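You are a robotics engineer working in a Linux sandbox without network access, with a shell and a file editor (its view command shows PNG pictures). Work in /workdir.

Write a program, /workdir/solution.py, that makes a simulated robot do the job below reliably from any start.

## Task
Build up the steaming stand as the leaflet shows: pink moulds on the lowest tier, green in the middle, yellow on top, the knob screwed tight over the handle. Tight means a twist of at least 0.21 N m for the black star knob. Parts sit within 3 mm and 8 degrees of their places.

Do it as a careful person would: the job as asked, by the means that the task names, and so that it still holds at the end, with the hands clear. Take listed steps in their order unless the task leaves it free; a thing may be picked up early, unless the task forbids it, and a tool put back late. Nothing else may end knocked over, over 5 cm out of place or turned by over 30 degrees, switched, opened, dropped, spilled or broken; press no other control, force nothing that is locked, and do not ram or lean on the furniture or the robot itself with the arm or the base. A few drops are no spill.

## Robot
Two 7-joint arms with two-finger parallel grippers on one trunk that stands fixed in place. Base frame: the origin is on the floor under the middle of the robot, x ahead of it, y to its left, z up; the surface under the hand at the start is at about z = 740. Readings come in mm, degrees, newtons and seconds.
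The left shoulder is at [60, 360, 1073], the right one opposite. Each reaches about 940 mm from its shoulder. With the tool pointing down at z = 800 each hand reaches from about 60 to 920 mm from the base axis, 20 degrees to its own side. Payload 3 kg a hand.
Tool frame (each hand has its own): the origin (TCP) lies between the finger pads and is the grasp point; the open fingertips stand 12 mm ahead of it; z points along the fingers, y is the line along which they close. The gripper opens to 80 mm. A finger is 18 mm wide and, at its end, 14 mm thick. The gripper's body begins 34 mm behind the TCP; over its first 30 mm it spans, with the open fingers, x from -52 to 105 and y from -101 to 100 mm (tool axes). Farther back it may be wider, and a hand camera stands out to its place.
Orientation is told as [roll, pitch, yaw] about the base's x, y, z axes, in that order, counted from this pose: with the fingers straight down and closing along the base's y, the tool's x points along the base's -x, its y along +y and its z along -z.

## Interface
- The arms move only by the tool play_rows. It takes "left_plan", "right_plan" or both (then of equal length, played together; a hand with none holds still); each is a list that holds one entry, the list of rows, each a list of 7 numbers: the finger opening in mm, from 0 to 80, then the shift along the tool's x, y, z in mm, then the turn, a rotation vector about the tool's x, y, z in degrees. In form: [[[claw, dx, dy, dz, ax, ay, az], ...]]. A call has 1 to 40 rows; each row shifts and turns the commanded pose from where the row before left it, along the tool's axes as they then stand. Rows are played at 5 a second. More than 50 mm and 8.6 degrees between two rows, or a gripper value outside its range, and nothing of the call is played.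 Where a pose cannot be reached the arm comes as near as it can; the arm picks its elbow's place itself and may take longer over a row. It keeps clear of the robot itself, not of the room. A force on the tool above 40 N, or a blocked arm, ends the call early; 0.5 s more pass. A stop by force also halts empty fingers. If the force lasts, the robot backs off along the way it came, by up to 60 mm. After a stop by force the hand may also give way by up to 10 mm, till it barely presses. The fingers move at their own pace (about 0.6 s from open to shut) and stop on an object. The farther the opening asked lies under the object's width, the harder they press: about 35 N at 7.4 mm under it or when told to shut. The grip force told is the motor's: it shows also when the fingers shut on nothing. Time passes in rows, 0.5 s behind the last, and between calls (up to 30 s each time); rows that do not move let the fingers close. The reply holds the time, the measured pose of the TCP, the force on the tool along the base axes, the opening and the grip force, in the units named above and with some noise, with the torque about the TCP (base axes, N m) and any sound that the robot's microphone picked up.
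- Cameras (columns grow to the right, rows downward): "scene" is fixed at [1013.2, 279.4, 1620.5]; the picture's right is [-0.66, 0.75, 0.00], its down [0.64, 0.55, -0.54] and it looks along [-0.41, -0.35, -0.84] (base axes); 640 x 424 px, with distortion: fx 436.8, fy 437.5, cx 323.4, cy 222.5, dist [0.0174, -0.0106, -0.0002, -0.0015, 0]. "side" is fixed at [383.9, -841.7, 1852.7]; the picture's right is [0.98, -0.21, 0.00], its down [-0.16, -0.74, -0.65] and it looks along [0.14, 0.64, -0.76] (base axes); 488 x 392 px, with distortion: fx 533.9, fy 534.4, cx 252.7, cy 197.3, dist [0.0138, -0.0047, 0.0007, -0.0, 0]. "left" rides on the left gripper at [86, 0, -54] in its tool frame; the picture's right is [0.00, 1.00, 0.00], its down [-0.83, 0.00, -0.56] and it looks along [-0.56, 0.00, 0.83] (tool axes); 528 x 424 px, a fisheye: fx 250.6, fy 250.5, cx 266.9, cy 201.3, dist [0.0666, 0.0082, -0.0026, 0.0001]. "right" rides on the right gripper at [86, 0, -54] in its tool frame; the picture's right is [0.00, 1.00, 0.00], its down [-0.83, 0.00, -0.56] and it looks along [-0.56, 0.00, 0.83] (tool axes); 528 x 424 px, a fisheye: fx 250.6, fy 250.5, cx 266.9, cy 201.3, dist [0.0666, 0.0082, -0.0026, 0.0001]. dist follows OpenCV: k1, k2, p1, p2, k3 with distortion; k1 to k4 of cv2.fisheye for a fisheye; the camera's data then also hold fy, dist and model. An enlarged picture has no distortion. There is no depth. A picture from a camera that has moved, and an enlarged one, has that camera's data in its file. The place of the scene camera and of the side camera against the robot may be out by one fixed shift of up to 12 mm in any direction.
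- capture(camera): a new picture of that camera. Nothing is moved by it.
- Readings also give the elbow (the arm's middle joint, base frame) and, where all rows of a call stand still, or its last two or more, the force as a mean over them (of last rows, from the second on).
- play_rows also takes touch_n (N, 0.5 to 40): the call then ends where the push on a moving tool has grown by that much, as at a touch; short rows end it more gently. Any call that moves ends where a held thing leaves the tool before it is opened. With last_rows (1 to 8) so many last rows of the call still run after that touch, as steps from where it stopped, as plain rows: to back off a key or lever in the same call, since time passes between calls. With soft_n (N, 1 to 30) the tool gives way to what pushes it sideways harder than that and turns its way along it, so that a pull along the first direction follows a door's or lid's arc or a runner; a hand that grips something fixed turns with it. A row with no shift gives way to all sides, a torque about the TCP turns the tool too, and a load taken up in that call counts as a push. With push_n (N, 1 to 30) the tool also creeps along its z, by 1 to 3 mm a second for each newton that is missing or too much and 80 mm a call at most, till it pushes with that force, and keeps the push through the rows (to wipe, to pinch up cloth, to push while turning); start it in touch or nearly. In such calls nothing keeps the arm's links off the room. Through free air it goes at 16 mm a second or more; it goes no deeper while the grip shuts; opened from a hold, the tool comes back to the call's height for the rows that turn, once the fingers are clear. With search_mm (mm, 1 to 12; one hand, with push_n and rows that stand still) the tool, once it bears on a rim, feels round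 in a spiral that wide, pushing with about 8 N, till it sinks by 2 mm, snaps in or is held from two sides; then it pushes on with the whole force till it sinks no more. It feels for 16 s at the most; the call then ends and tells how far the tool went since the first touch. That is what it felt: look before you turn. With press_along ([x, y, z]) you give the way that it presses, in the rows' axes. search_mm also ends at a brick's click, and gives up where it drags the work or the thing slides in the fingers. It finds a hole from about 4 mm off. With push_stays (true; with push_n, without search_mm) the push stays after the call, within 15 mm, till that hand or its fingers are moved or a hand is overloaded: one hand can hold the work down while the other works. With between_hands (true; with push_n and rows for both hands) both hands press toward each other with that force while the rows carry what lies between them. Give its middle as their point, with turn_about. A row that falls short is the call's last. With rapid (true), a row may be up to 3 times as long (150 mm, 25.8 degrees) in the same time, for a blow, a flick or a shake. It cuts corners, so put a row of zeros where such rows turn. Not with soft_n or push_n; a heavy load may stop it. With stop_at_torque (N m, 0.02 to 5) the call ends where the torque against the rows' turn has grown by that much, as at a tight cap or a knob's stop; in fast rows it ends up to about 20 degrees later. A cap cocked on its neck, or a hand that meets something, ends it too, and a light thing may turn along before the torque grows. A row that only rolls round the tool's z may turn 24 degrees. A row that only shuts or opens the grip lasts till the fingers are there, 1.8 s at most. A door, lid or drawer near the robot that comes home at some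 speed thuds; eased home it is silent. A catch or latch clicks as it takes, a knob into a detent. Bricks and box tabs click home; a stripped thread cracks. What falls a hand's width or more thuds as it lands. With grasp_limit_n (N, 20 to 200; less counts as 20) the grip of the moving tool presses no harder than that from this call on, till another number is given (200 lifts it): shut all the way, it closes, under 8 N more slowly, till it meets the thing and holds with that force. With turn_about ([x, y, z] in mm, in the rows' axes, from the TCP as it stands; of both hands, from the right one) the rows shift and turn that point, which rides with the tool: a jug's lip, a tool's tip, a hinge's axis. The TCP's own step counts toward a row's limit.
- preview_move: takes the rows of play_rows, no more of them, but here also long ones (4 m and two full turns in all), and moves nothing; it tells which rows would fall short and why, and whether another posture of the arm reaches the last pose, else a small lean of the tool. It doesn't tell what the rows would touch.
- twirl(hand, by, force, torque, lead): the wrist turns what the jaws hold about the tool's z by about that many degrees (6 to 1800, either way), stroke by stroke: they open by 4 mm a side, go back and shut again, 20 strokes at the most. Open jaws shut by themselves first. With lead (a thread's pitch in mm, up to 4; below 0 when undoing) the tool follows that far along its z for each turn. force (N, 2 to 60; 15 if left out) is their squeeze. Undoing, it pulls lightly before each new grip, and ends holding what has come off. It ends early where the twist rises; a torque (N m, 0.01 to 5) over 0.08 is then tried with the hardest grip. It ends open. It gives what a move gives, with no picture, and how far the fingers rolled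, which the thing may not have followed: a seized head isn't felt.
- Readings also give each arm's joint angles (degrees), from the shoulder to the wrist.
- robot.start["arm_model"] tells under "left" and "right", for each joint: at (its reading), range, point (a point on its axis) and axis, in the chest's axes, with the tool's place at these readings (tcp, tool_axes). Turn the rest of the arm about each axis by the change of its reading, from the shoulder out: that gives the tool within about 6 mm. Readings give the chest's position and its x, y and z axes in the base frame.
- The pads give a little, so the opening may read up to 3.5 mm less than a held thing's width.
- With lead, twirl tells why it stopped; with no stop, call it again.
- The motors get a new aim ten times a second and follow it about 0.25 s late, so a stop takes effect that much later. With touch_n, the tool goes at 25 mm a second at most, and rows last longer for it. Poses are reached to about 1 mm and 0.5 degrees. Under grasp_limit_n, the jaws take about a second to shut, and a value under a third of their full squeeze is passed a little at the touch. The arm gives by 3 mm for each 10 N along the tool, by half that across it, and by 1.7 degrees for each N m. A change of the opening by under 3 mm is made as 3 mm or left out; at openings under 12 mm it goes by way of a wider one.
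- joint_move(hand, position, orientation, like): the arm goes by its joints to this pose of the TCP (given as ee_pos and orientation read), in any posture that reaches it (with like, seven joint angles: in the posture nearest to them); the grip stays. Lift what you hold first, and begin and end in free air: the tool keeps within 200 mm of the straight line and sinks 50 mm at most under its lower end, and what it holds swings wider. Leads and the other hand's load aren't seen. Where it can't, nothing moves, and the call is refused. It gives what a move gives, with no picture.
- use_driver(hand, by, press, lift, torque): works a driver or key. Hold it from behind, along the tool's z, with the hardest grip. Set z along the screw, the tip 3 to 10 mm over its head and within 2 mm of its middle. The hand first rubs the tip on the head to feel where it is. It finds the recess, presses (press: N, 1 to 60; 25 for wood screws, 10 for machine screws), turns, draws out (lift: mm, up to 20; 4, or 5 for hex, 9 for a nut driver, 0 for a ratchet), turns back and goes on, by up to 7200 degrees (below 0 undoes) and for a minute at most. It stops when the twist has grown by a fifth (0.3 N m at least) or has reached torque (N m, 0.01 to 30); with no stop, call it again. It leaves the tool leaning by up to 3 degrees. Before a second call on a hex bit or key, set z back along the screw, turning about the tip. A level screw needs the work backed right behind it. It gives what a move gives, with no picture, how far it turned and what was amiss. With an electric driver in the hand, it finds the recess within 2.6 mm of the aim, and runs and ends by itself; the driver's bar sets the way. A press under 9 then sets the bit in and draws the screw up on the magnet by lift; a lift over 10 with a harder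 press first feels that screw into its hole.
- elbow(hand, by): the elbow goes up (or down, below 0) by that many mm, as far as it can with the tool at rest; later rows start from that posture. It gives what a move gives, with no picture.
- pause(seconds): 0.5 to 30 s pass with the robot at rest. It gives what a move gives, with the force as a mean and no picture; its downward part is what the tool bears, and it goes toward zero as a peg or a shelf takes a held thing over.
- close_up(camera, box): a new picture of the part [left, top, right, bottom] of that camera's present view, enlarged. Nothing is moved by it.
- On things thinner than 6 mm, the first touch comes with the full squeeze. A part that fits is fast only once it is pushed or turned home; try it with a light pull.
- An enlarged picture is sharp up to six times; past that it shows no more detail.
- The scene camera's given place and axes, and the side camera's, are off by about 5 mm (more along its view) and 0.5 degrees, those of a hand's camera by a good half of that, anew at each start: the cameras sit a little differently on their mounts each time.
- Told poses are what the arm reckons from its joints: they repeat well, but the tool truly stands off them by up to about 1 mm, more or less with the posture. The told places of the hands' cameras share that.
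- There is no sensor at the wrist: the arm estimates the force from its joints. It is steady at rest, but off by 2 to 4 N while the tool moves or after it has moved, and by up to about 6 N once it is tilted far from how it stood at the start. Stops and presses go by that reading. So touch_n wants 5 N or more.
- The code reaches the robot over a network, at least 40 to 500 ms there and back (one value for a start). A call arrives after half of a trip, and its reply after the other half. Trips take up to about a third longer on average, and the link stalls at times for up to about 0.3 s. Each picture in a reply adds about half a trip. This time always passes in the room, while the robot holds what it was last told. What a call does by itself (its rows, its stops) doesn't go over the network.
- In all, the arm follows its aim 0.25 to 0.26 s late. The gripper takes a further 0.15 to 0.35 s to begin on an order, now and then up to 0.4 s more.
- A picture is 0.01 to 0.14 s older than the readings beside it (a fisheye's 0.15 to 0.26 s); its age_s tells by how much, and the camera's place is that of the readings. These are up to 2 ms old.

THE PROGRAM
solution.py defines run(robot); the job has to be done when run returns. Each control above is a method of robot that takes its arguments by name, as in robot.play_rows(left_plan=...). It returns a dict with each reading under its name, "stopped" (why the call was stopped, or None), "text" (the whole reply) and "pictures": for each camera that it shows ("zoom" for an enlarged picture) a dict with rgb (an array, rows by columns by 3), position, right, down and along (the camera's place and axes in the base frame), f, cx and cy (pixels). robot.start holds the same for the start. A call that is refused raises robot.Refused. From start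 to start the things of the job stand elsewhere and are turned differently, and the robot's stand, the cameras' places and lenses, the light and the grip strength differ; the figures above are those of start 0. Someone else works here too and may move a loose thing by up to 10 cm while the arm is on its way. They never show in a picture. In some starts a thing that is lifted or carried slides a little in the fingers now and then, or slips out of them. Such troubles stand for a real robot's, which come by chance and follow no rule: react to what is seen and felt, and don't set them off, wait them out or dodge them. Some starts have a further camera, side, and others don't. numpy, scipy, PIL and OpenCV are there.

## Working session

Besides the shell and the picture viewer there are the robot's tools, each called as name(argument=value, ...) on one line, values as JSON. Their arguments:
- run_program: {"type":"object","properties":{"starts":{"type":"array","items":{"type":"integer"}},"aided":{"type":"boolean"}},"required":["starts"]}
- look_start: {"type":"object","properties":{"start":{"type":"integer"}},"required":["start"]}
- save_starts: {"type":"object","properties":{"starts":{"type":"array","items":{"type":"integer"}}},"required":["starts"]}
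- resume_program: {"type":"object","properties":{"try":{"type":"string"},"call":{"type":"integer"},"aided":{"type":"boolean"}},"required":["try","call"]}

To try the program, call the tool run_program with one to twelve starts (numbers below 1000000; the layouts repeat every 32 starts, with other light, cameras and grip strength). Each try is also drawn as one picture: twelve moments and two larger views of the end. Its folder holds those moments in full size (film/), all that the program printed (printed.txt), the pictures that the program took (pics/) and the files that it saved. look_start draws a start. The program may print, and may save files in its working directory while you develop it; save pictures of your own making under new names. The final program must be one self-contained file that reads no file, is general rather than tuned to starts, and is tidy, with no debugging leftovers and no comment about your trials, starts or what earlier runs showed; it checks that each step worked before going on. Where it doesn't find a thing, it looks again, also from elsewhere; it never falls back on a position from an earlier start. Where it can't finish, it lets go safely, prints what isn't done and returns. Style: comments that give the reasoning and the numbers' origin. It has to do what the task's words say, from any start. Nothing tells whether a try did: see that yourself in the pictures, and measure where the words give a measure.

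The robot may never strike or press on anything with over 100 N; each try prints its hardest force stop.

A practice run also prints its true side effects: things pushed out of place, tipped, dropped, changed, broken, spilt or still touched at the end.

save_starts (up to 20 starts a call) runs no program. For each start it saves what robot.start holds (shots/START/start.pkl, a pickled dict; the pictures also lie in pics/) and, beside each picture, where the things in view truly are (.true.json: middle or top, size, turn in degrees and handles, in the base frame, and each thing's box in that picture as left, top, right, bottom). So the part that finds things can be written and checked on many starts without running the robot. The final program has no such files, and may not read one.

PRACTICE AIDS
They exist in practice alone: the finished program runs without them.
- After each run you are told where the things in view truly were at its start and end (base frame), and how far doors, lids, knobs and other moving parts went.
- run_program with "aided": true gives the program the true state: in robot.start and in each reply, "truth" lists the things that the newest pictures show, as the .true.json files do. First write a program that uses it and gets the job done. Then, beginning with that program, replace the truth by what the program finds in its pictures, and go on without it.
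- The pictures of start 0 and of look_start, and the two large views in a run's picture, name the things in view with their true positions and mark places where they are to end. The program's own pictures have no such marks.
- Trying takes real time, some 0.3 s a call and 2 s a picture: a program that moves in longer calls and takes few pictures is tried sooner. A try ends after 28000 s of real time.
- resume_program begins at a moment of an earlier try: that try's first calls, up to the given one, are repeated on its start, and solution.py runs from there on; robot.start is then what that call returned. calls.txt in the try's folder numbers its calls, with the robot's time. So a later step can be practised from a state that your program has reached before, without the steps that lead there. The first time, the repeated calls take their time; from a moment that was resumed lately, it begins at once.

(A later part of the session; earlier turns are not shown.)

run_program(starts=[32,33,35,37,39,40,41,42,44,45,46,48])

```text
start 32: the program ran to its end; ended at 993 s after 423 calls; force stops 0; side effects: none; picture: runs/051_start32/film.png
truly, at the start (base frame, mm): steaming stand base middle [656.0, -30.0, 837.0], turned -90.0 degrees; pink nest mould middle [394.0, 217.0, 753.0], turned 166.0 degrees; pink nest mould middle [707.0, -290.0, 753.0], turned -93.0 degrees; pink nest mould middle [837.0, 221.0, 753.0], turned -16.0 degrees; pink nest mould middle [526.0, -109.0, 753.0], turned -150.0 degrees; steaming tier middle [851.0, 100.0, 763.0], turned -90.0 degrees; green nest mould middle [682.0, 220.0, 753.0], turned 48.0 degrees; green nest mould middle [588.0, -282.0, 753.0], turned 56.0 degrees; green nest mould middle [652.0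, -160.0, 753.0], turned 73.0 degrees; green nest mould middle [700.0, 94.0, 753.0], turned 112.0 degrees; steaming tier middle [849.0, -106.0, 763.0], turned -97.0 degrees; yellow nest mould middle [500.0, 175.0, 753.0], turned 22.0 degrees; yellow nest mould middle [394.0, -48.0, 753.0], turned 27.0 degrees; yellow nest mould middle [521.0, -199.0, 753.0], turned 97.0 degrees; yellow nest mould middle [458.0, 61.0, 753.0], turned -36.0 degrees; wooden lifting handle middle [532.0, 3.0, 747.0], turned -90.0 degrees
truly, at the end (base frame, mm): steaming stand base middle [658.0, -30.0, 837.0], turned -93.0 degrees; pink nest mould middle [695.0, -72.0, 775.0], turned 163.0 degrees; pink nest mould middle [619.0, 11.0, 775.0], turned -46.0 degrees; pink nest mould middle [615.0, -69.0, 775.0], turned 22.0 degrees; pink nest mould middle [699.0, 8.0, 775.0], turned -153.0 degrees; steaming tier middle [657.0, -30.0, 837.0], turned -93.0 degrees; green nest mould middle [619.0, 12.0, 821.0], turned -84.0 degrees; green nest mould middle [699.0, 8.0, 821.0], turned -26.0 degrees; green nest mould middle [695.0, -72.0, 821.0], turned 70.0 degrees; green nest mould middle [615.0, -68.0, 821.0], turned -70.0 degrees; steaming tier middle [658.0, -30.0, 883.0], turned -92.0 degrees; yellow nest mould middle [699.0, 8.0, 867.0], turned -161.0 degrees; yellow nest mould middle [617.0, -68.0, 867.0], turned -104.0 degrees; yellow nest mould middle [620.0, 11.0, 867.0], turned -76.0 degrees; yellow nest mould middle [697.0, -72.0, 867.0], turned -120.0 degrees; wooden lifting handle middle [657.0, -30.0, 913.0], turned -93.0 degrees
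[523s c255] Setback: the yellow mould is no longer where it was seen.
[993s c423] Done: all parts are on the stand, and the knob is tight.

start 33: the program ran to its end; ended at 1037 s after 391 calls; force stops 0; side effects: none; picture: runs/051_start33/film.png
truly, at the start (base frame, mm): steaming stand base middle [666.0, -139.0, 837.0], turned -91.0 degrees; pink nest mould middle [471.0, -121.0, 753.0], turned -141.0 degrees; pink nest mould middle [855.0, -400.0, 753.0], turned -82.0 degrees; pink nest mould middle [723.0, 124.0, 753.0], turned 93.0 degrees; pink nest mould middle [372.0, -253.0, 753.0], turned 63.0 degrees; steaming tier middle [851.0, 0.0, 763.0], turned -90.0 degrees; green nest mould middle [649.0, 101.0, 753.0], turned -91.0 degrees; green nest mould middle [615.0, -411.0, 753.0], turned -5.0 degrees; green nest mould middle [708.0, -276.0, 753.0], turned 51.0 degrees; green nest mould middle [731.0, 15.0, 753.0], turned 111.0 degrees; steaming tier middle [851.0, -260.0, 763.0], turned -90.0 degrees; yellow nest mould middle [544.0, -5.0, 753.0], turned -78.0 degrees; yellow nest mould middle [557.0, -285.0, 753.0], turned 63.0 degrees; yellow nest mould middle [748.0, -414.0, 753.0], turned -89.0 degrees; yellow nest mould middle [632.0, -5.0, 753.0], turned 95.0 degrees; wooden lifting handle middle [449.0, 4.0, 747.0], turned -73.0 degrees
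truly, at the end (base frame, mm): steaming stand base middle [669.0, -139.0, 837.0], turned -96.0 degrees; pink nest mould middle [634.0, -95.0, 775.0], turned -25.0 degrees; pink nest mould middle [625.0, -174.0, 775.0], turned -57.0 degrees; pink nest mould middle [714.0, -104.0, 775.0], turned -63.0 degrees; pink nest mould middle [704.0, -183.0, 775.0], turned 77.0 degrees; steaming tier middle [669.0, -139.0, 883.0], turned -8.0 degrees; green nest mould middle [635.0, -95.0, 821.0], turned 94.0 degrees; green nest mould middle [705.0, -184.0, 821.0], turned 169.0 degrees; green nest mould middle [625.0, -174.0, 821.0], turned -16.0 degrees; green nest mould middle [714.0, -105.0, 821.0], turned 65.0 degrees; steaming tier middle [669.0, -139.0, 837.0], turned -97.0 degrees; yellow nest mould middle [624.0, -173.0, 867.0], turned 76.0 degrees; yellow nest mould middle [634.0, -95.0, 867.0], turned -162.0 degrees; yellow nest mould middle [713.0, -105.0, 867.0], turned -151.0 degrees; yellow nest mould middle [703.0, -184.0, 867.0], turned -69.0 degrees; wooden lifting handle middle [669.0, -139.0, 913.0], turned -97.0 degrees
[574s c248] Setback: the yellow mould is no longer where it was seen.
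[1037s c391] Done: all parts are on the stand, and the knob is tight.

start 35: the program ran to its end; ended at 1028 s after 417 calls; force stops 0; side effects: none; picture: runs/051_start35/film.png
truly, at the start (base frame, mm): steaming stand base middle [679.0, -15.0, 837.0], turned -101.0 degrees; pink nest mould middle [456.0, 54.0, 753.0], turned -71.0 degrees; pink nest mould middle [694.0, -310.0, 753.0], turned -19.0 degrees; pink nest mould middle [734.0, 211.0, 753.0], turned 0.0 degrees; pink nest mould middle [674.0, -156.0, 753.0], turned -126.0 degrees; steaming tier middle [851.0, 100.0, 763.0], turned -90.0 degrees; green nest mould middle [442.0, 195.0, 753.0], turned 145.0 degrees; green nest mould middle [562.0, -275.0, 753.0], turned -92.0 degrees; green nest mould middle [811.0, -21.0, 753.0], turned -94.0 degrees; green nest mould middle [703.0, 131.0, 753.0], turned -98.0 degrees; steaming tier middle [851.0, -160.0, 763.0], turned -90.0 degrees; yellow nest mould middle [550.0, 210.0, 753.0], turned -5.0 degrees; yellow nest mould middle [399.0, -253.0, 753.0], turned -86.0 degrees; yellow nest mould middle [773.0, -304.0, 753.0], turned 92.0 degrees; yellow nest mould middle [583.0, 125.0, 753.0], turned 104.0 degrees; wooden lifting handle middle [498.0, -73.0, 747.0], turned -88.0 degrees
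truly, at the end (base frame, mm): steaming stand base middle [680.0, -17.0, 837.0], turned -108.0 degrees; pink nest mould middle [730.0, 9.0, 775.0], turned -8.0 degrees; pink nest mould middle [706.0, -67.0, 775.0], turned 135.0 degrees; pink nest mould middle [630.0, -42.0, 775.0], turned -45.0 degrees; pink nest mould middle [655.0, 34.0, 775.0], turned 8.0 degrees; steaming tier middle [681.0, -16.0, 883.0], turned -108.0 degrees; green nest mould middle [656.0, 34.0, 821.0], turned -71.0 degrees; green nest mould middle [732.0, 9.0, 821.0], turned -99.0 degrees; green nest mould middle [706.0, -67.0, 821.0], turned 140.0 degrees; green nest mould middle [631.0, -41.0, 821.0], turned 85.0 degrees; steaming tier middle [681.0, -17.0, 837.0], turned -108.0 degrees; yellow nest mould middle [731.0, 10.0, 867.0], turned 78.0 degrees; yellow nest mould middle [707.0, -66.0, 867.0], turned 117.0 degrees; yellow nest mould middle [655.0, 34.0, 867.0], turned -105.0 degrees; yellow nest mould middle [631.0, -42.0, 867.0], turned -103.0 degrees; wooden lifting handle middle [681.0, -16.0, 913.0], turned -108.0 degrees
[1028s c417] Done: all parts are on the stand, and the knob is tight.

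start 37: the program ran to its end; ended at 1202 s after 481 calls; force stops 0; side effects: none; picture: runs/051_start37/film.png
truly, at the start (base frame, mm): steaming stand base middle [699.0, 31.0, 837.0], turned -79.0 degrees; pink nest mould middle [611.0, 165.0, 753.0], turned -90.0 degrees; pink nest mould middle [801.0, -243.0, 753.0], turned -30.0 degrees; pink nest mould middle [781.0, 255.0, 753.0], turned 44.0 degrees; pink nest mould middle [481.0, -22.0, 753.0], turned 25.0 degrees; steaming tier middle [901.0, 150.0, 763.0], turned -90.0 degrees; green nest mould middle [679.0, 256.0, 753.0], turned -68.0 degrees; green nest mould middle [549.0, -228.0, 753.0], turned 89.0 degrees; green nest mould middle [781.0, -125.0, 753.0], turned 44.0 degrees; green nest mould middle [781.0, 165.0, 753.0], turned 111.0 degrees; steaming tier middle [901.0, -110.0, 763.0], turned -90.0 degrees; yellow nest mould middle [452.0, 212.0, 753.0], turned 29.0 degrees; yellow nest mould middle [682.0, -120.0, 753.0], turned -9.0 degrees; yellow nest mould middle [931.0, -250.0, 753.0], turned -61.0 degrees; yellow nest mould middle [696.0, 165.0, 753.0], turned 111.0 degrees; wooden lifting handle middle [514.0, 59.0, 747.0], turned -172.0 degrees
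truly, at the end (base frame, mm): steaming stand base middle [699.0, 31.0, 837.0], turned -80.0 degrees; pink nest mould middle [745.0, -2.0, 775.0], turned 47.0 degrees; pink nest mould middle [666.0, -16.0, 775.0], turned -31.0 degrees; pink nest mould middle [653.0, 63.0, 775.0], turned 2.0 degrees; pink nest mould middle [731.0, 77.0, 775.0], turned -160.0 degrees; steaming tier middle [699.0, 31.0, 837.0], turned -78.0 degrees; green nest mould middle [747.0, 1.0, 821.0], turned 2.0 degrees; green nest mould middle [729.0, 79.0, 821.0], turned -105.0 degrees; green nest mould middle [652.0, 62.0, 821.0], turned -61.0 degrees; green nest mould middle [669.0, -17.0, 821.0], turned 58.0 degrees; steaming tier middle [699.0, 31.0, 883.0], turned -79.0 degrees; yellow nest mould middle [746.0, -1.0, 867.0], turned 133.0 degrees; yellow nest mould middle [731.0, 77.0, 867.0], turned -161.0 degrees; yellow nest mould middle [653.0, 62.0, 867.0], turned -48.0 degrees; yellow nest mould middle [668.0, -16.0, 867.0], turned -71.0 degrees; wooden lifting handle middle [699.0, 31.0, 913.0], turned -171.0 degrees
[326s c147] Setback: the green mould slipped out of the fingers.
[448s c202] Setback: a green mould does not seem to sit in its ring.
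[1202s c481] Done: all parts are on the stand, and the knob is tight.

start 39: the program ran to its end; ended at 128 s after 62 calls; force stops 8, the hardest at 55 N; side effects: none; picture: runs/051_start39/film.png
truly, at the start (base frame, mm): steaming stand base middle [653.0, 63.0, 837.0], turned -93.0 degrees; pink nest mould middle [357.0, 131.0, 753.0], turned -180.0 degrees; pink nest mould middle [460.0, -163.0, 753.0], turned -99.0 degrees; pink nest mould middle [851.0, 356.0, 753.0], turned 42.0 degrees; pink nest mould middle [543.0, -78.0, 753.0], turned 124.0 degrees; steaming tier middle [827.0, 213.0, 763.0], turned -88.0 degrees; green nest mould middle [549.0, 223.0, 753.0], turned -35.0 degrees; green nest mould middle [625.0, -178.0, 753.0], turned -35.0 degrees; green nest mould middle [731.0, -75.0, 753.0], turned 44.0 degrees; green nest mould middle [878.0, 61.0, 753.0], turned 83.0 degrees; steaming tier middle [851.0, -60.0, 763.0], turned -90.0 degrees; yellow nest mould middle [673.0, 248.0, 753.0], turned 85.0 degrees; yellow nest mould middle [631.0, -83.0, 753.0], turned -7.0 degrees; yellow nest mould middle [752.0, -189.0, 753.0], turned -83.0 degrees; yellow nest mould middle [444.0, 177.0, 753.0], turned -179.0 degrees; wooden lifting handle middle [515.0, 82.0, 747.0], turned -92.0 degrees
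truly, at the end (base frame, mm): steaming stand base middle [653.0, 63.0, 837.0], turned -93.0 degrees; pink nest mould middle [357.0, 131.0, 753.0], turned -180.0 degrees; pink nest mould middle [460.0, -163.0, 753.0], turned -99.0 degrees; pink nest mould middle [851.0, 356.0, 753.0], turned 42.0 degrees; pink nest mould middle [543.0, -78.0, 753.0], turned 124.0 degrees; steaming tier middle [827.0, 213.0, 763.0], turned -88.0 degrees; green nest mould middle [549.0, 223.0, 753.0], turned -35.0 degrees; green nest mould middle [625.0, -178.0, 753.0], turned -35.0 degrees; green nest mould middle [731.0, -75.0, 753.0], turned 44.0 degrees; green nest mould middle [878.0, 61.0, 753.0], turned 83.0 degrees; steaming tier middle [851.0, -60.0, 763.0], turned -90.0 degrees; yellow nest mould middle [673.0, 248.0, 753.0], turned 85.0 degrees; yellow nest mould middle [631.0, -83.0, 753.0], turned -7.0 degrees; yellow nest mould middle [752.0, -189.0, 753.0], turned -83.0 degrees; yellow nest mould middle [444.0, 177.0, 753.0], turned -179.0 degrees; wooden lifting handle middle [361.0, 300.0, 747.0], turned -42.0 degrees
[108s c50] Setback: the pink mould is no longer where it was seen.
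[112s c53] Setback: the left arm was stopped on its way: stopped in row 5 (left hand): the force on the tool passed its limit at 47 N (the readings are from after the stop) (hand on the other arm); the commanded pose is now the measured one.
[116s c55] Setback: the right arm was stopped on its way: stopped in row 3 (right hand): the force on the tool passed its limit at 53 N (the readings are from after the stop) (hand on the other arm); the commanded pose is now the measured one.
[119s c57] Setback: the right arm was stopped on its way: stopped in row 3 (left hand): the force on the tool passed its limit at 55 N (the readings are from after the stop) (hand on the other arm); the commanded pose is now the measured one.
[121s c58] Setback: the right arm was stopped on its way: stopped in row 3 (left hand): the force on the tool passed its limit at 53 N (the readings are from after the stop) (hand on the other arm); the commanded pose is now the measured one.
[122s c59] Setback: the right arm was stopped on its way: stopped in row 3 (left hand): the force on the tool passed its limit at 49 N (the readings are from after the stop) (hand on the other arm); the commanded pose is now the measured one.
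[124s c60] Setback: the right arm was stopped on its way: stopped in row 3 (right hand): the force on the tool passed its limit at 40 N (the readings are from after the stop) (hand on the other arm); the commanded pose is now the measured one.
[128s c62] Not done, because the right arm was stopped on its way: stopped in row 3 (right hand): the force on the tool passed its limit at 40 N (the readings are from after the stop) (hand on the other arm); the commanded pose is now the measured one. Still to do: put on 4 x pink mould, put on 2 x tier, put on 4 x green mould, put on 4 x yellow mould, put on 1 x handle, put on 1 x knob, tighten the knob.

start 40: the program ran to its end; ended at 1158 s after 473 calls; force stops 0; side effects: none; picture: runs/051_start40/film.png
truly, at the start (base frame, mm): steaming stand base middle [723.0, -23.0, 837.0], turned -88.0 degrees; pink nest mould middle [449.0, 7.0, 753.0], turned 127.0 degrees; pink nest mould middle [727.0, -288.0, 753.0], turned -44.0 degrees; pink nest mould middle [556.0, 199.0, 753.0], turned 147.0 degrees; pink nest mould middle [606.0, -146.0, 753.0], turned 94.0 degrees; steaming tier middle [901.0, 100.0, 763.0], turned -90.0 degrees; green nest mould middle [464.0, 108.0, 753.0], turned -119.0 degrees; green nest mould middle [499.0, -161.0, 753.0], turned 111.0 degrees; green nest mould middle [700.0, -170.0, 753.0], turned 57.0 degrees; green nest mould middle [781.0, 115.0, 753.0], turned 111.0 degrees; steaming tier middle [897.0, -118.0, 763.0], turned -92.0 degrees; yellow nest mould middle [693.0, 202.0, 753.0], turned -28.0 degrees; yellow nest mould middle [868.0, -280.0, 753.0], turned 99.0 degrees; yellow nest mould middle [552.0, -286.0, 753.0], turned -104.0 degrees; yellow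 nest mould middle [606.0, 103.0, 753.0], turned 110.0 degrees; wooden lifting handle middle [579.0, -40.0, 747.0], turned -104.0 degrees
truly, at the end (base frame, mm): steaming stand base middle [725.0, -22.0, 837.0], turned -92.0 degrees; pink nest mould middle [686.0, 20.0, 775.0], turned -57.0 degrees; pink nest mould middle [684.0, -60.0, 775.0], turned -57.0 degrees; pink nest mould middle [764.0, -63.0, 775.0], turned -157.0 degrees; pink nest mould middle [766.0, 17.0, 775.0], turned 110.0 degrees; steaming tier middle [724.0, -22.0, 883.0], turned -92.0 degrees; green nest mould middle [684.0, -60.0, 821.0], turned 27.0 degrees; green nest mould middle [764.0, -63.0, 821.0], turned 37.0 degrees; green nest mould middle [766.0, 17.0, 821.0], turned -67.0 degrees; green nest mould middle [687.0, 19.0, 821.0], turned 117.0 degrees; steaming tier middle [725.0, -22.0, 837.0], turned -92.0 degrees; yellow nest mould middle [687.0, 20.0, 867.0], turned -133.0 degrees; yellow nest mould middle [763.0, -63.0, 867.0], turned -83.0 degrees; yellow nest mould middle [683.0, -59.0, 867.0], turned 53.0 degrees; yellow nest mould middle [766.0, 17.0, 867.0], turned 97.0 degrees; wooden lifting handle middle [725.0, -21.0, 913.0], turned 88.0 degrees
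[494s c221] Setback: the yellow mould is no longer where it was seen.
[578s c256] Setback: a yellow mould does not seem to sit in its ring.
[1032s c406] Setback: the knob does not sit on the post.
[1158s c473] Done: all parts are on the stand, and the knob is tight.

start 41: the program ran to its end; ended at 990 s after 391 calls; force stops 0; side effects: none; picture: runs/051_start41/film.png
truly, at the start (base frame, mm): steaming stand base middle [712.0, -16.0, 837.0], turned -83.0 degrees; pink nest mould middle [447.0, -6.0, 753.0], turned 105.0 degrees; pink nest mould middle [693.0, -187.0, 753.0], turned -60.0 degrees; pink nest mould middle [868.0, 252.0, 753.0], turned -86.0 degrees; pink nest mould middle [466.0, -123.0, 753.0], turned -179.0 degrees; steaming tier middle [902.0, 100.0, 763.0], turned -91.0 degrees; green nest mould middle [703.0, 226.0, 753.0], turned -64.0 degrees; green nest mould middle [636.0, -296.0, 753.0], turned -140.0 degrees; green nest mould middle [722.0, -283.0, 753.0], turned 82.0 degrees; green nest mould middle [772.0, 116.0, 753.0], turned 108.0 degrees; steaming tier middle [888.0, -130.0, 763.0], turned -82.0 degrees; yellow nest mould middle [644.0, 133.0, 753.0], turned 156.0 degrees; yellow nest mould middle [476.0, -241.0, 753.0], turned -11.0 degrees; yellow nest mould middle [857.0, -282.0, 753.0], turned -115.0 degrees; yellow nest mould middle [441.0, 122.0, 753.0], turned -109.0 degrees; wooden lifting handle middle [563.0, -38.0, 747.0], turned 43.0 degrees
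truly, at the end (base frame, mm): steaming stand base middle [713.0, -15.0, 837.0], turned -87.0 degrees; pink nest mould middle [671.0, 23.0, 775.0], turned -127.0 degrees; pink nest mould middle [755.0, -52.0, 775.0], turned -123.0 degrees; pink nest mould middle [676.0, -57.0, 775.0], turned -79.0 degrees; pink nest mould middle [751.0, 27.0, 775.0], turned -93.0 degrees; steaming tier middle [713.0, -15.0, 883.0], turned -87.0 degrees; green nest mould middle [755.0, -52.0, 821.0], turned 3.0 degrees; green nest mould middle [671.0, 23.0, 821.0], turned 77.0 degrees; green nest mould middle [675.0, -57.0, 821.0], turned -102.0 degrees; green nest mould middle [751.0, 28.0, 821.0], turned 115.0 degrees; steaming tier middle [713.0, -15.0, 837.0], turned -87.0 degrees; yellow nest mould middle [676.0, -56.0, 867.0], turned -27.0 degrees; yellow nest mould middle [756.0, -52.0, 867.0], turned 165.0 degrees; yellow nest mould middle [671.0, 23.0, 867.0], turned 111.0 degrees; yellow nest mould middle [752.0, 28.0, 867.0], turned -52.0 degrees; wooden lifting handle middle [713.0, -15.0, 913.0], turned 3.0 degrees
[705s c319] Setback: a mould has left its ring.
[990s c391] Done: all parts are on the stand, and the knob is tight.

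start 42: the program ran to its end; ended at 3247 s after 1138 calls; force stops 0; side effects: none; picture: runs/051_start42/film.png
truly, at the start (base frame, mm): steaming stand base middle [673.0, -65.0, 837.0], turned -92.0 degrees; pink nest mould middle [403.0, 106.0, 753.0], turned -128.0 degrees; pink nest mould middle [822.0, -88.0, 753.0], turned 103.0 degrees; pink nest mould middle [728.0, 78.0, 753.0], turned 128.0 degrees; pink nest mould middle [486.0, -128.0, 753.0], turned 50.0 degrees; steaming tier middle [855.0, 34.0, 763.0], turned -91.0 degrees; green nest mould middle [594.0, 80.0, 753.0], turned -110.0 degrees; green nest mould middle [506.0, -311.0, 753.0], turned 95.0 degrees; green nest mould middle [623.0, -209.0, 753.0], turned -127.0 degrees; green nest mould middle [898.0, 202.0, 753.0], turned 1.0 degrees; steaming tier middle [855.0, -213.0, 763.0], turned -93.0 degrees; yellow nest mould middle [530.0, 169.0, 753.0], turned 130.0 degrees; yellow nest mould middle [364.0, -103.0, 753.0], turned -25.0 degrees; yellow nest mould middle [734.0, -316.0, 753.0], turned 89.0 degrees; yellow nest mould middle [494.0, 58.0, 753.0], turned 82.0 degrees; wooden lifting handle middle [503.0, -45.0, 747.0], turned 9.0 degrees
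truly, at the end (base frame, mm): steaming stand base middle [677.0, -67.0, 837.0], turned -125.0 degrees; pink nest mould middle [687.0, -124.0, 775.0], turned 28.0 degrees; pink nest mould middle [668.0, -12.0, 775.0], turned -91.0 degrees; pink nest mould middle [733.0, -57.0, 775.0], turned 115.0 degrees; pink nest mould middle [621.0, -77.0, 775.0], turned -72.0 degrees; steaming tier middle [677.0, -67.0, 883.0], turned -118.0 degrees; green nest mould middle [670.0, -11.0, 821.0], turned -97.0 degrees; green nest mould middle [685.0, -124.0, 821.0], turned 118.0 degrees; green nest mould middle [734.0, -60.0, 821.0], turned 120.0 degrees; green nest mould middle [621.0, -75.0, 821.0], turned -24.0 degrees; steaming tier middle [677.0, -67.0, 837.0], turned -128.0 degrees; yellow nest mould middle [661.0, -14.0, 867.0], turned -153.0 degrees; yellow nest mould middle [693.0, -121.0, 867.0], turned -102.0 degrees; yellow nest mould middle [731.0, -51.0, 867.0], turned -114.0 degrees; yellow nest mould middle [624.0, -84.0, 867.0], turned -144.0 degrees; wooden lifting handle middle [677.0, -67.0, 913.0], turned -118.0 degrees
[613s c261] Setback: a yellow mould does not seem to sit in its ring.
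[1196s c439] Setback: a mould has left its ring.
[1558s c541] Setback: a mould has left its ring.
[1778s c620] Setback: the yellow mould is no longer where it was seen.
[3198s c1121] Setback: a mould has left its ring.
[3247s c1138] Done: all parts are on the stand, and the knob is tight.

start 44: the program ran to its end; ended at 2856 s after 961 calls; force stops 0; side effects: none; picture: runs/051_start44/film.png
truly, at the start (base frame, mm): steaming stand base middle [673.0, -35.0, 837.0], turned -95.0 degrees; pink nest mould middle [455.0, 118.0, 753.0], turned 148.0 degrees; pink nest mould middle [572.0, -237.0, 753.0], turned 105.0 degrees; pink nest mould middle [820.0, 227.0, 753.0], turned -20.0 degrees; pink nest mould middle [650.0, -295.0, 753.0], turned 84.0 degrees; steaming tier middle [851.0, 100.0, 763.0], turned -90.0 degrees; green nest mould middle [597.0, 216.0, 753.0], turned 24.0 degrees; green nest mould middle [453.0, -124.0, 753.0], turned -163.0 degrees; green nest mould middle [658.0, -168.0, 753.0], turned 61.0 degrees; green nest mould middle [698.0, 163.0, 753.0], turned 94.0 degrees; steaming tier middle [851.0, -160.0, 763.0], turned -90.0 degrees; yellow nest mould middle [458.0, -36.0, 753.0], turned -1.0 degrees; yellow nest mould middle [541.0, -118.0, 753.0], turned 179.0 degrees; yellow nest mould middle [772.0, -292.0, 753.0], turned -170.0 degrees; yellow nest mould middle [616.0, 110.0, 753.0], turned -126.0 degrees; wooden lifting handle middle [536.0, 19.0, 747.0], turned -104.0 degrees
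truly, at the end (base frame, mm): steaming stand base middle [675.0, -34.0, 837.0], turned -105.0 degrees; pink nest mould middle [702.0, -83.0, 775.0], turned 157.0 degrees; pink nest mould middle [627.0, -62.0, 775.0], turned 4.0 degrees; pink nest mould middle [724.0, -7.0, 775.0], turned 159.0 degrees; pink nest mould middle [648.0, 14.0, 775.0], turned 104.0 degrees; steaming tier middle [676.0, -35.0, 837.0], turned -106.0 degrees; green nest mould middle [626.0, -61.0, 821.0], turned -70.0 degrees; green nest mould middle [703.0, -83.0, 821.0], turned -127.0 degrees; green nest mould middle [648.0, 15.0, 821.0], turned -174.0 degrees; green nest mould middle [725.0, -7.0, 821.0], turned 128.0 degrees; steaming tier middle [675.0, -34.0, 883.0], turned -101.0 degrees; yellow nest mould middle [723.0, -3.0, 867.0], turned 98.0 degrees; yellow nest mould middle [644.0, 13.0, 867.0], turned -51.0 degrees; yellow nest mould middle [707.0, -81.0, 867.0], turned -159.0 degrees; yellow nest mould middle [629.0, -66.0, 867.0], turned 31.0 degrees; wooden lifting handle middle [675.0, -34.0, 913.0], turned -102.0 degrees
[1133s c414] Setback: a mould has left its ring.
[1737s c578] Setback: a mould has left its ring.
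[2716s c898] Setback: the knob does not sit on the post.
[2856s c961] Done: all parts are on the stand, and the knob is tight.

start 45: the program ran to its end; ended at 897 s after 376 calls; force stops 0; side effects: none; picture: runs/051_start45/film.png
truly, at the start (base frame, mm): steaming stand base middle [680.0, -30.0, 837.0], turned -97.0 degrees; pink nest mould middle [473.0, 108.0, 753.0], turned 169.0 degrees; pink nest mould middle [852.0, -306.0, 753.0], turned -89.0 degrees; pink nest mould middle [702.0, 159.0, 753.0], turned 21.0 degrees; pink nest mould middle [547.0, -205.0, 753.0], turned -35.0 degrees; steaming tier middle [851.0, 100.0, 763.0], turned -90.0 degrees; green nest mould middle [604.0, 202.0, 753.0], turned -46.0 degrees; green nest mould middle [459.0, -105.0, 753.0], turned -7.0 degrees; green nest mould middle [731.0, -175.0, 753.0], turned 44.0 degrees; green nest mould middle [834.0, 225.0, 753.0], turned -124.0 degrees; steaming tier middle [851.0, -160.0, 763.0], turned -90.0 degrees; yellow nest mould middle [476.0, 220.0, 753.0], turned 63.0 degrees; yellow nest mould middle [639.0, -162.0, 753.0], turned -30.0 degrees; yellow nest mould middle [726.0, -275.0, 753.0], turned 54.0 degrees; yellow nest mould middle [605.0, 102.0, 753.0], turned 125.0 degrees; wooden lifting handle middle [477.0, 2.0, 747.0], turned 87.0 degrees
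truly, at the end (base frame, mm): steaming stand base middle [681.0, -29.0, 837.0], turned -99.0 degrees; pink nest mould middle [635.0, -62.0, 775.0], turned -103.0 degrees; pink nest mould middle [648.0, 17.0, 775.0], turned -52.0 degrees; pink nest mould middle [713.0, -75.0, 775.0], turned 109.0 degrees; pink nest mould middle [727.0, 3.0, 775.0], turned -20.0 degrees; steaming tier middle [682.0, -29.0, 837.0], turned -9.0 degrees; green nest mould middle [635.0, -63.0, 821.0], turned -139.0 degrees; green nest mould middle [715.0, -75.0, 821.0], turned -178.0 degrees; green nest mould middle [648.0, 16.0, 821.0], turned 153.0 degrees; green nest mould middle [727.0, 4.0, 821.0], turned 74.0 degrees; steaming tier middle [681.0, -29.0, 883.0], turned 170.0 degrees; yellow nest mould middle [727.0, 3.0, 867.0], turned 163.0 degrees; yellow nest mould middle [635.0, -62.0, 867.0], turned -34.0 degrees; yellow nest mould middle [714.0, -76.0, 867.0], turned -137.0 degrees; yellow nest mould middle [648.0, 17.0, 867.0], turned 123.0 degrees; wooden lifting handle middle [681.0, -29.0, 913.0], turned 171.0 degrees
[897s c376] Done: all parts are on the stand, and the knob is tight.

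start 46: the program ran to its end; ended at 1828 s after 690 calls; force stops 0; side effects: none; picture: runs/051_start46/film.png
truly, at the start (base frame, mm): steaming stand base middle [633.0, 27.0, 837.0], turned -90.0 degrees; pink nest mould middle [509.0, 80.0, 753.0], turned -105.0 degrees; pink nest mould middle [648.0, -247.0, 753.0], turned 150.0 degrees; pink nest mould middle [762.0, 271.0, 753.0], turned 160.0 degrees; pink nest mould middle [755.0, -249.0, 753.0], turned -28.0 degrees; steaming tier middle [851.0, 150.0, 763.0], turned -90.0 degrees; green nest mould middle [651.0, 255.0, 753.0], turned 44.0 degrees; green nest mould middle [470.0, -217.0, 753.0], turned -78.0 degrees; green nest mould middle [900.0, -258.0, 753.0], turned 170.0 degrees; green nest mould middle [731.0, 165.0, 753.0], turned 111.0 degrees; steaming tier middle [796.0, -113.0, 763.0], turned -87.0 degrees; yellow nest mould middle [501.0, 255.0, 753.0], turned -65.0 degrees; yellow nest mould middle [661.0, -131.0, 753.0], turned 26.0 degrees; yellow nest mould middle [559.0, -162.0, 753.0], turned 123.0 degrees; yellow nest mould middle [619.0, 154.0, 753.0], turned 131.0 degrees; wooden lifting handle middle [404.0, 104.0, 747.0], turned 39.0 degrees
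truly, at the end (base frame, mm): steaming stand base middle [613.0, 12.0, 837.0], turned -113.0 degrees; pink nest mould middle [634.0, -40.0, 775.0], turned 63.0 degrees; pink nest mould middle [591.0, 64.0, 775.0], turned -83.0 degrees; pink nest mould middle [665.0, 33.0, 775.0], turned -163.0 degrees; pink nest mould middle [560.0, -9.0, 775.0], turned -81.0 degrees; steaming tier middle [613.0, 12.0, 883.0], turned -110.0 degrees; green nest mould middle [561.0, -12.0, 821.0], turned -25.0 degrees; green nest mould middle [640.0, -39.0, 827.0], turned 8.0 degrees; green nest mould middle [589.0, 63.0, 821.0], turned 156.0 degrees; green nest mould middle [665.0, 32.0, 827.0], turned 52.0 degrees; steaming tier middle [613.0, 12.0, 837.0], turned -110.0 degrees; yellow nest mould middle [637.0, -40.0, 867.0], turned 103.0 degrees; yellow nest mould middle [589.0, 63.0, 867.0], turned -28.0 degrees; yellow nest mould middle [665.0, 35.0, 867.0], turned -63.0 degrees; yellow nest mould middle [559.0, -13.0, 872.0], turned -66.0 degrees; wooden lifting handle middle [613.0, 12.0, 913.0], turned 154.0 degrees
[464s c226] Setback: the fingers shut to 0 mm, not on the yellow mould.
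[953s c397] Setback: a mould has left its ring.
[1586s c623] Setback: a mould has left its ring.
[1827s c681] Setback: row 1 steps farther than a row can; nothing moved.
[1827s c682] Setback: row 1 steps farther than a row can; nothing moved.
[1827s c683] Setback: row 1 steps farther than a row can; nothing moved.
[1827s c684] Setback: row 1 steps farther than a row can; nothing moved.
[1827s c685] Setback: row 1 steps farther than a row can; nothing moved.
[1827s c686] Setback: row 1 steps farther than a row can; nothing moved.
[1827s c687] Setback: row 1 steps farther than a row can; nothing moved.
[1827s c688] Setback: row 1 steps farther than a row can; nothing moved.
[1827s c689] Setback: row 1 steps farther than a row can; nothing moved.
[1827s c690] Setback: row 1 steps farther than a row can; nothing moved.
[1827s c690] Not done, because row 1 steps farther than a row can; nothing moved. Still to do: tighten the knob.

start 48: the program ran to its end; ended at 1226 s after 445 calls; force stops 0; side effects: none; picture: runs/051_start48/film.png
truly, at the start (base frame, mm): steaming stand base middle [689.0, -219.0, 837.0], turned -96.0 degrees; pink nest mould middle [564.0, 26.0, 753.0], turned -85.0 degrees; pink nest mould middle [642.0, -404.0, 753.0], turned 50.0 degrees; pink nest mould middle [658.0, 6.0, 753.0], turned -79.0 degrees; pink nest mould middle [531.0, -281.0, 753.0], turned 125.0 degrees; steaming tier middle [849.0, -14.0, 763.0], turned -84.0 degrees; green nest mould middle [765.0, 112.0, 753.0], turned -171.0 degrees; green nest mould middle [445.0, -352.0, 753.0], turned 99.0 degrees; green nest mould middle [907.0, -404.0, 753.0], turned -49.0 degrees; green nest mould middle [678.0, -84.0, 753.0], turned -165.0 degrees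; steaming tier middle [851.0, -260.0, 763.0], turned -90.0 degrees; yellow nest mould middle [480.0, 60.0, 753.0], turned -180.0 degrees; yellow nest mould middle [542.0, -157.0, 753.0], turned 85.0 degrees; yellow nest mould middle [797.0, -385.0, 753.0], turned 104.0 degrees; yellow nest mould middle [610.0, 117.0, 753.0], turned -95.0 degrees; wooden lifting handle middle [462.0, -75.0, 747.0], turned -21.0 degrees
truly, at the end (base frame, mm): steaming stand base middle [692.0, -219.0, 837.0], turned -100.0 degrees; pink nest mould middle [660.0, -172.0, 775.0], turned 82.0 degrees; pink nest mould middle [724.0, -265.0, 775.0], turned -115.0 degrees; pink nest mould middle [738.0, -187.0, 775.0], turned 38.0 degrees; pink nest mould middle [646.0, -251.0, 775.0], turned 20.0 degrees; steaming tier middle [692.0, -218.0, 883.0], turned 169.0 degrees; green nest mould middle [660.0, -171.0, 821.0], turned 53.0 degrees; green nest mould middle [645.0, -250.0, 821.0], turned -95.0 degrees; green nest mould middle [738.0, -187.0, 821.0], turned -117.0 degrees; green nest mould middle [723.0, -265.0, 821.0], turned 24.0 degrees; steaming tier middle [692.0, -218.0, 837.0], turned 79.0 degrees; yellow nest mould middle [646.0, -250.0, 867.0], turned -25.0 degrees; yellow nest mould middle [739.0, -186.0, 867.0], turned 20.0 degrees; yellow nest mould middle [724.0, -265.0, 867.0], turned 99.0 degrees; yellow nest mould middle [660.0, -172.0, 867.0], turned 60.0 degrees; wooden lifting handle middle [692.0, -219.0, 913.0], turned -101.0 degrees
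[761s c296] Setback: the handle is no longer where it was seen.
[1094s c381] Setback: the knob does not sit on the post.
[1225s c445] Done: all parts are on the stand, and the knob is tight.
```

```bash
cd /workdir; grep -n -A40 "== advance" runs/051_start39/log.txt | cut -c1-220 | head -70
```

```text
42:== advance c35 t=72
43-== relay c35 t=72 ('handle', array([514.4 ,  81.39, 740.  ]))
44-== pick c35 t=72 right ('handle', array([514.4 ,  81.39, 740.  ]))
45-  play c36 left 13  -> [ 378.8   499.8  1049.24  179.9    -0.2 ] w 80.1 F [-1.1  0.8 -0.1] J [-20 -35  -4 155  -2  60 -22] 
46-  play c37 right 20  -> [514.6   83.1  814.04 300.17  34.7 ] w 55.9 F [-0.4  0.1 -2.4] J [ 58  43  -7  95 -32  60 -48] 
47-fit 26 right handle 1 m 0.75 s 1.0 at [515.84  80.88 740.  ] yaw 88.16 lean 0.0 d [-1.06 -0.51  0.  ]
48-  play c39 right 5  -> [515.3   82.1  797.24 298.23  35.3 ] w 55.9 F [ 0.   0.  -2.4] J [ 58  46  -7  93 -31  61 -46] 
49-  play c40 right 5 {'touch_n': 7.0} -> [515.4   83.2  758.14 298.2   34.9 ] w 55.9 F [-0.2  0.  -2.6] J [ 57  50  -7  91 -31  58 -45] 
50-  play c41 right 1  -> [515.    82.6  758.04 298.26  34.9 ] w 24.7 F [ 0.1  0.6 -3. ] J [ 57  50  -7  91 -31  58 -44] 
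51-  play c42 right 1  -> [515.    82.6  758.04 298.26  34.9 ] w 24.7 F [ 0.   0.8 -2.9] J [ 57  50  -7  91 -31  58 -44] 
52-  play c43 right 14  -> [358.9  301.5  813.34 329.84  35.  ] w 24.7 F [ 1.2 -0.4 -1.8] J [ 73  57   0  70 -38  67 -57] 
53-  play c44 right 6 {'touch_n': 7.0} -> [358.6  301.4  757.84 330.33  34.9 ] w 24.7 F [0.6 1.1 1. ] J [ 73  63   0  67 -39  64 -55] 
54-  play c45 right 1  -> [358.4  301.4  756.64 330.27  34.9 ] w 55.6 F [-0.6  0.8 -0.7] J [ 73  63   0  67 -39  64 -55] 
55-  play c46 right 1  -> [358.5  301.4  756.84 330.33  34.9 ] w 55.6 F [-0.6  1.1 -0.7] J [ 73  63   0  67 -39  64 -55] 
56-  play c47 right 6  -> [358.7  301.4  812.24 330.32  34.6 ] w 55.6 F [ 0.  -1.  -1.6] J [ 72  57   1  70 -38  67 -58] 
57-== pick c47 t=102 left ('pink mould', array([ 460.53, -166.1 ,  740.  ]))
58-  play c48 right 33  -> [358.7  301.3  879.34 330.38  34.6 ] w 55.6 F [ 1.1  1.  -2.2] J [ 41  66  57  70 -82  93 -49] 
59-   PRED [ -26. -108.  -94.   84.   56.  -28.   47.] miss [ -21.3   801.3  -170.66  150.38   34.6 ]
60-  play c49 left 20  -> [ 395.7   368.3  1003.44  180.18    6.8 ] w 64.0 F [-1.9 -0.5  0.3] J [-11 -30  10 157   5  59  -5] 
61-   PRED [ 37.  87.  19. -84.  -4.  18.  53.] miss [-66.55 534.4  181.94   0.18 -28.2 ]
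62-fit 27 left pink mould 1 m 0.28 s 0.66 at [ 456.11 -154.03  740.  ] yaw -0.0 lean 0.0 d [-0.67  0.83 -0.  ]
63-PRINT Setback: the pink mould is no longer where it was seen.
64-== free_hands c50 t=108
65-  play c51 right 7  -> [358.4  301.4  878.94 330.33  34.7 ] w 55.6 F [ 0.1 -0.6 -1.5] J [ 41  66  57  70 -82  93 -49] 
66-   PRED [-0. -8.  4. -3.  4.  8. -6.] miss [  -0.3     0.1  -116.06   -0.06    0.1 ]
67-  play c52 right 24  -> [358.2  300.5  878.84 329.83  34.7 ] w 79.6 F [ 0.   0.  -1.5] J [ 41  66  57  70 -81  93 -48] 
68-   PRED [-172.    8.   65.   80.   27.   -3.   72.] miss [ -21.8   800.5  -171.16  149.83   34.7 ]
69-  play c53 left 20  -> [438.7  311.6  998.04 154.68  11.9 ] w 79.6 F [-0.7  2.8  0.3] J [ -4 -18  13 146   0  62 -17] stopped in row 5 (left hand): the force on the tool passed its limit at 47 N (the readings are from
70-PRINT Setback: the left arm was stopped on its way: stopped in row 5 (left hand): the force on the tool passed its limit at 47 N (the readings are from after the stop) (hand on the other arm); the commanded pose is no
71-== free_hands c53 t=112
72-  play c54 right 7  -> [367.5  282.8  925.14 325.87  30.24] w 79.6 F [-1.1  0.5 -4.2] J [ 62  41  13  82 -42  69 -53] stopped in row 3 (right hand): the force on the tool passed its limit at 40 N (the readings are fro
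73-  play c55 right 30  -> [362.   279.8  948.94 325.4   27.4 ] w 79.6 F [-1.   0.1 -2.7] J [ 60  41  15  77 -38  75 -59] stopped in row 3 (right hand): the force on the tool passed its limit at 53 N (the readings are fr
74-PRINT Setback: the right arm was stopped on its way: stopped in row 3 (right hand): the force on the tool passed its limit at 53 N (the readings are from after the stop) (hand on the other arm); the commanded pose is 
75-== free_hands c55 t=116
76-  play c56 right 6  -> [361.5  276.9  970.94 325.93  25.43] w 79.6 F [ 0.5  1.2 -6. ] J [ 59  41  16  75 -35  79 -63] stopped in row 3 (left hand): the force on the tool passed its limit at 45 N (the readings are from
77-  play c57 right 29  -> [357.8  272.7  988.94 326.63  24.07] w 79.6 F [ 0.3  0.8 -1.4] J [ 79  38 -11  76 -16  76 -73] stopped in row 3 (left hand): the force on the tool passed its limit at 55 N (the readings are fro
78-PRINT Setback: the right arm was stopped on its way: stopped in row 3 (left hand): the force on the tool passed its limit at 55 N (the readings are from after the stop) (hand on the other arm); the commanded pose is n
79-== free_hands c57 t=119
80-  play c58 right 29  -> [ 353.4   270.3  1008.44  327.82   22.75] w 79.6 F [-0.7  0.5 -4.5] J [ 78  36 -10  77 -16  77 -74] stopped in row 3 (left hand): the force on the tool passed its limit at 53 N (the readings ar
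81-PRINT Setback: the right arm was stopped on its way: stopped in row 3 (left hand): the force on the tool passed its limit at 53 N (the readings are from after the stop) (hand on the other arm); the commanded pose is n
82-== free_hands c58 t=121
```

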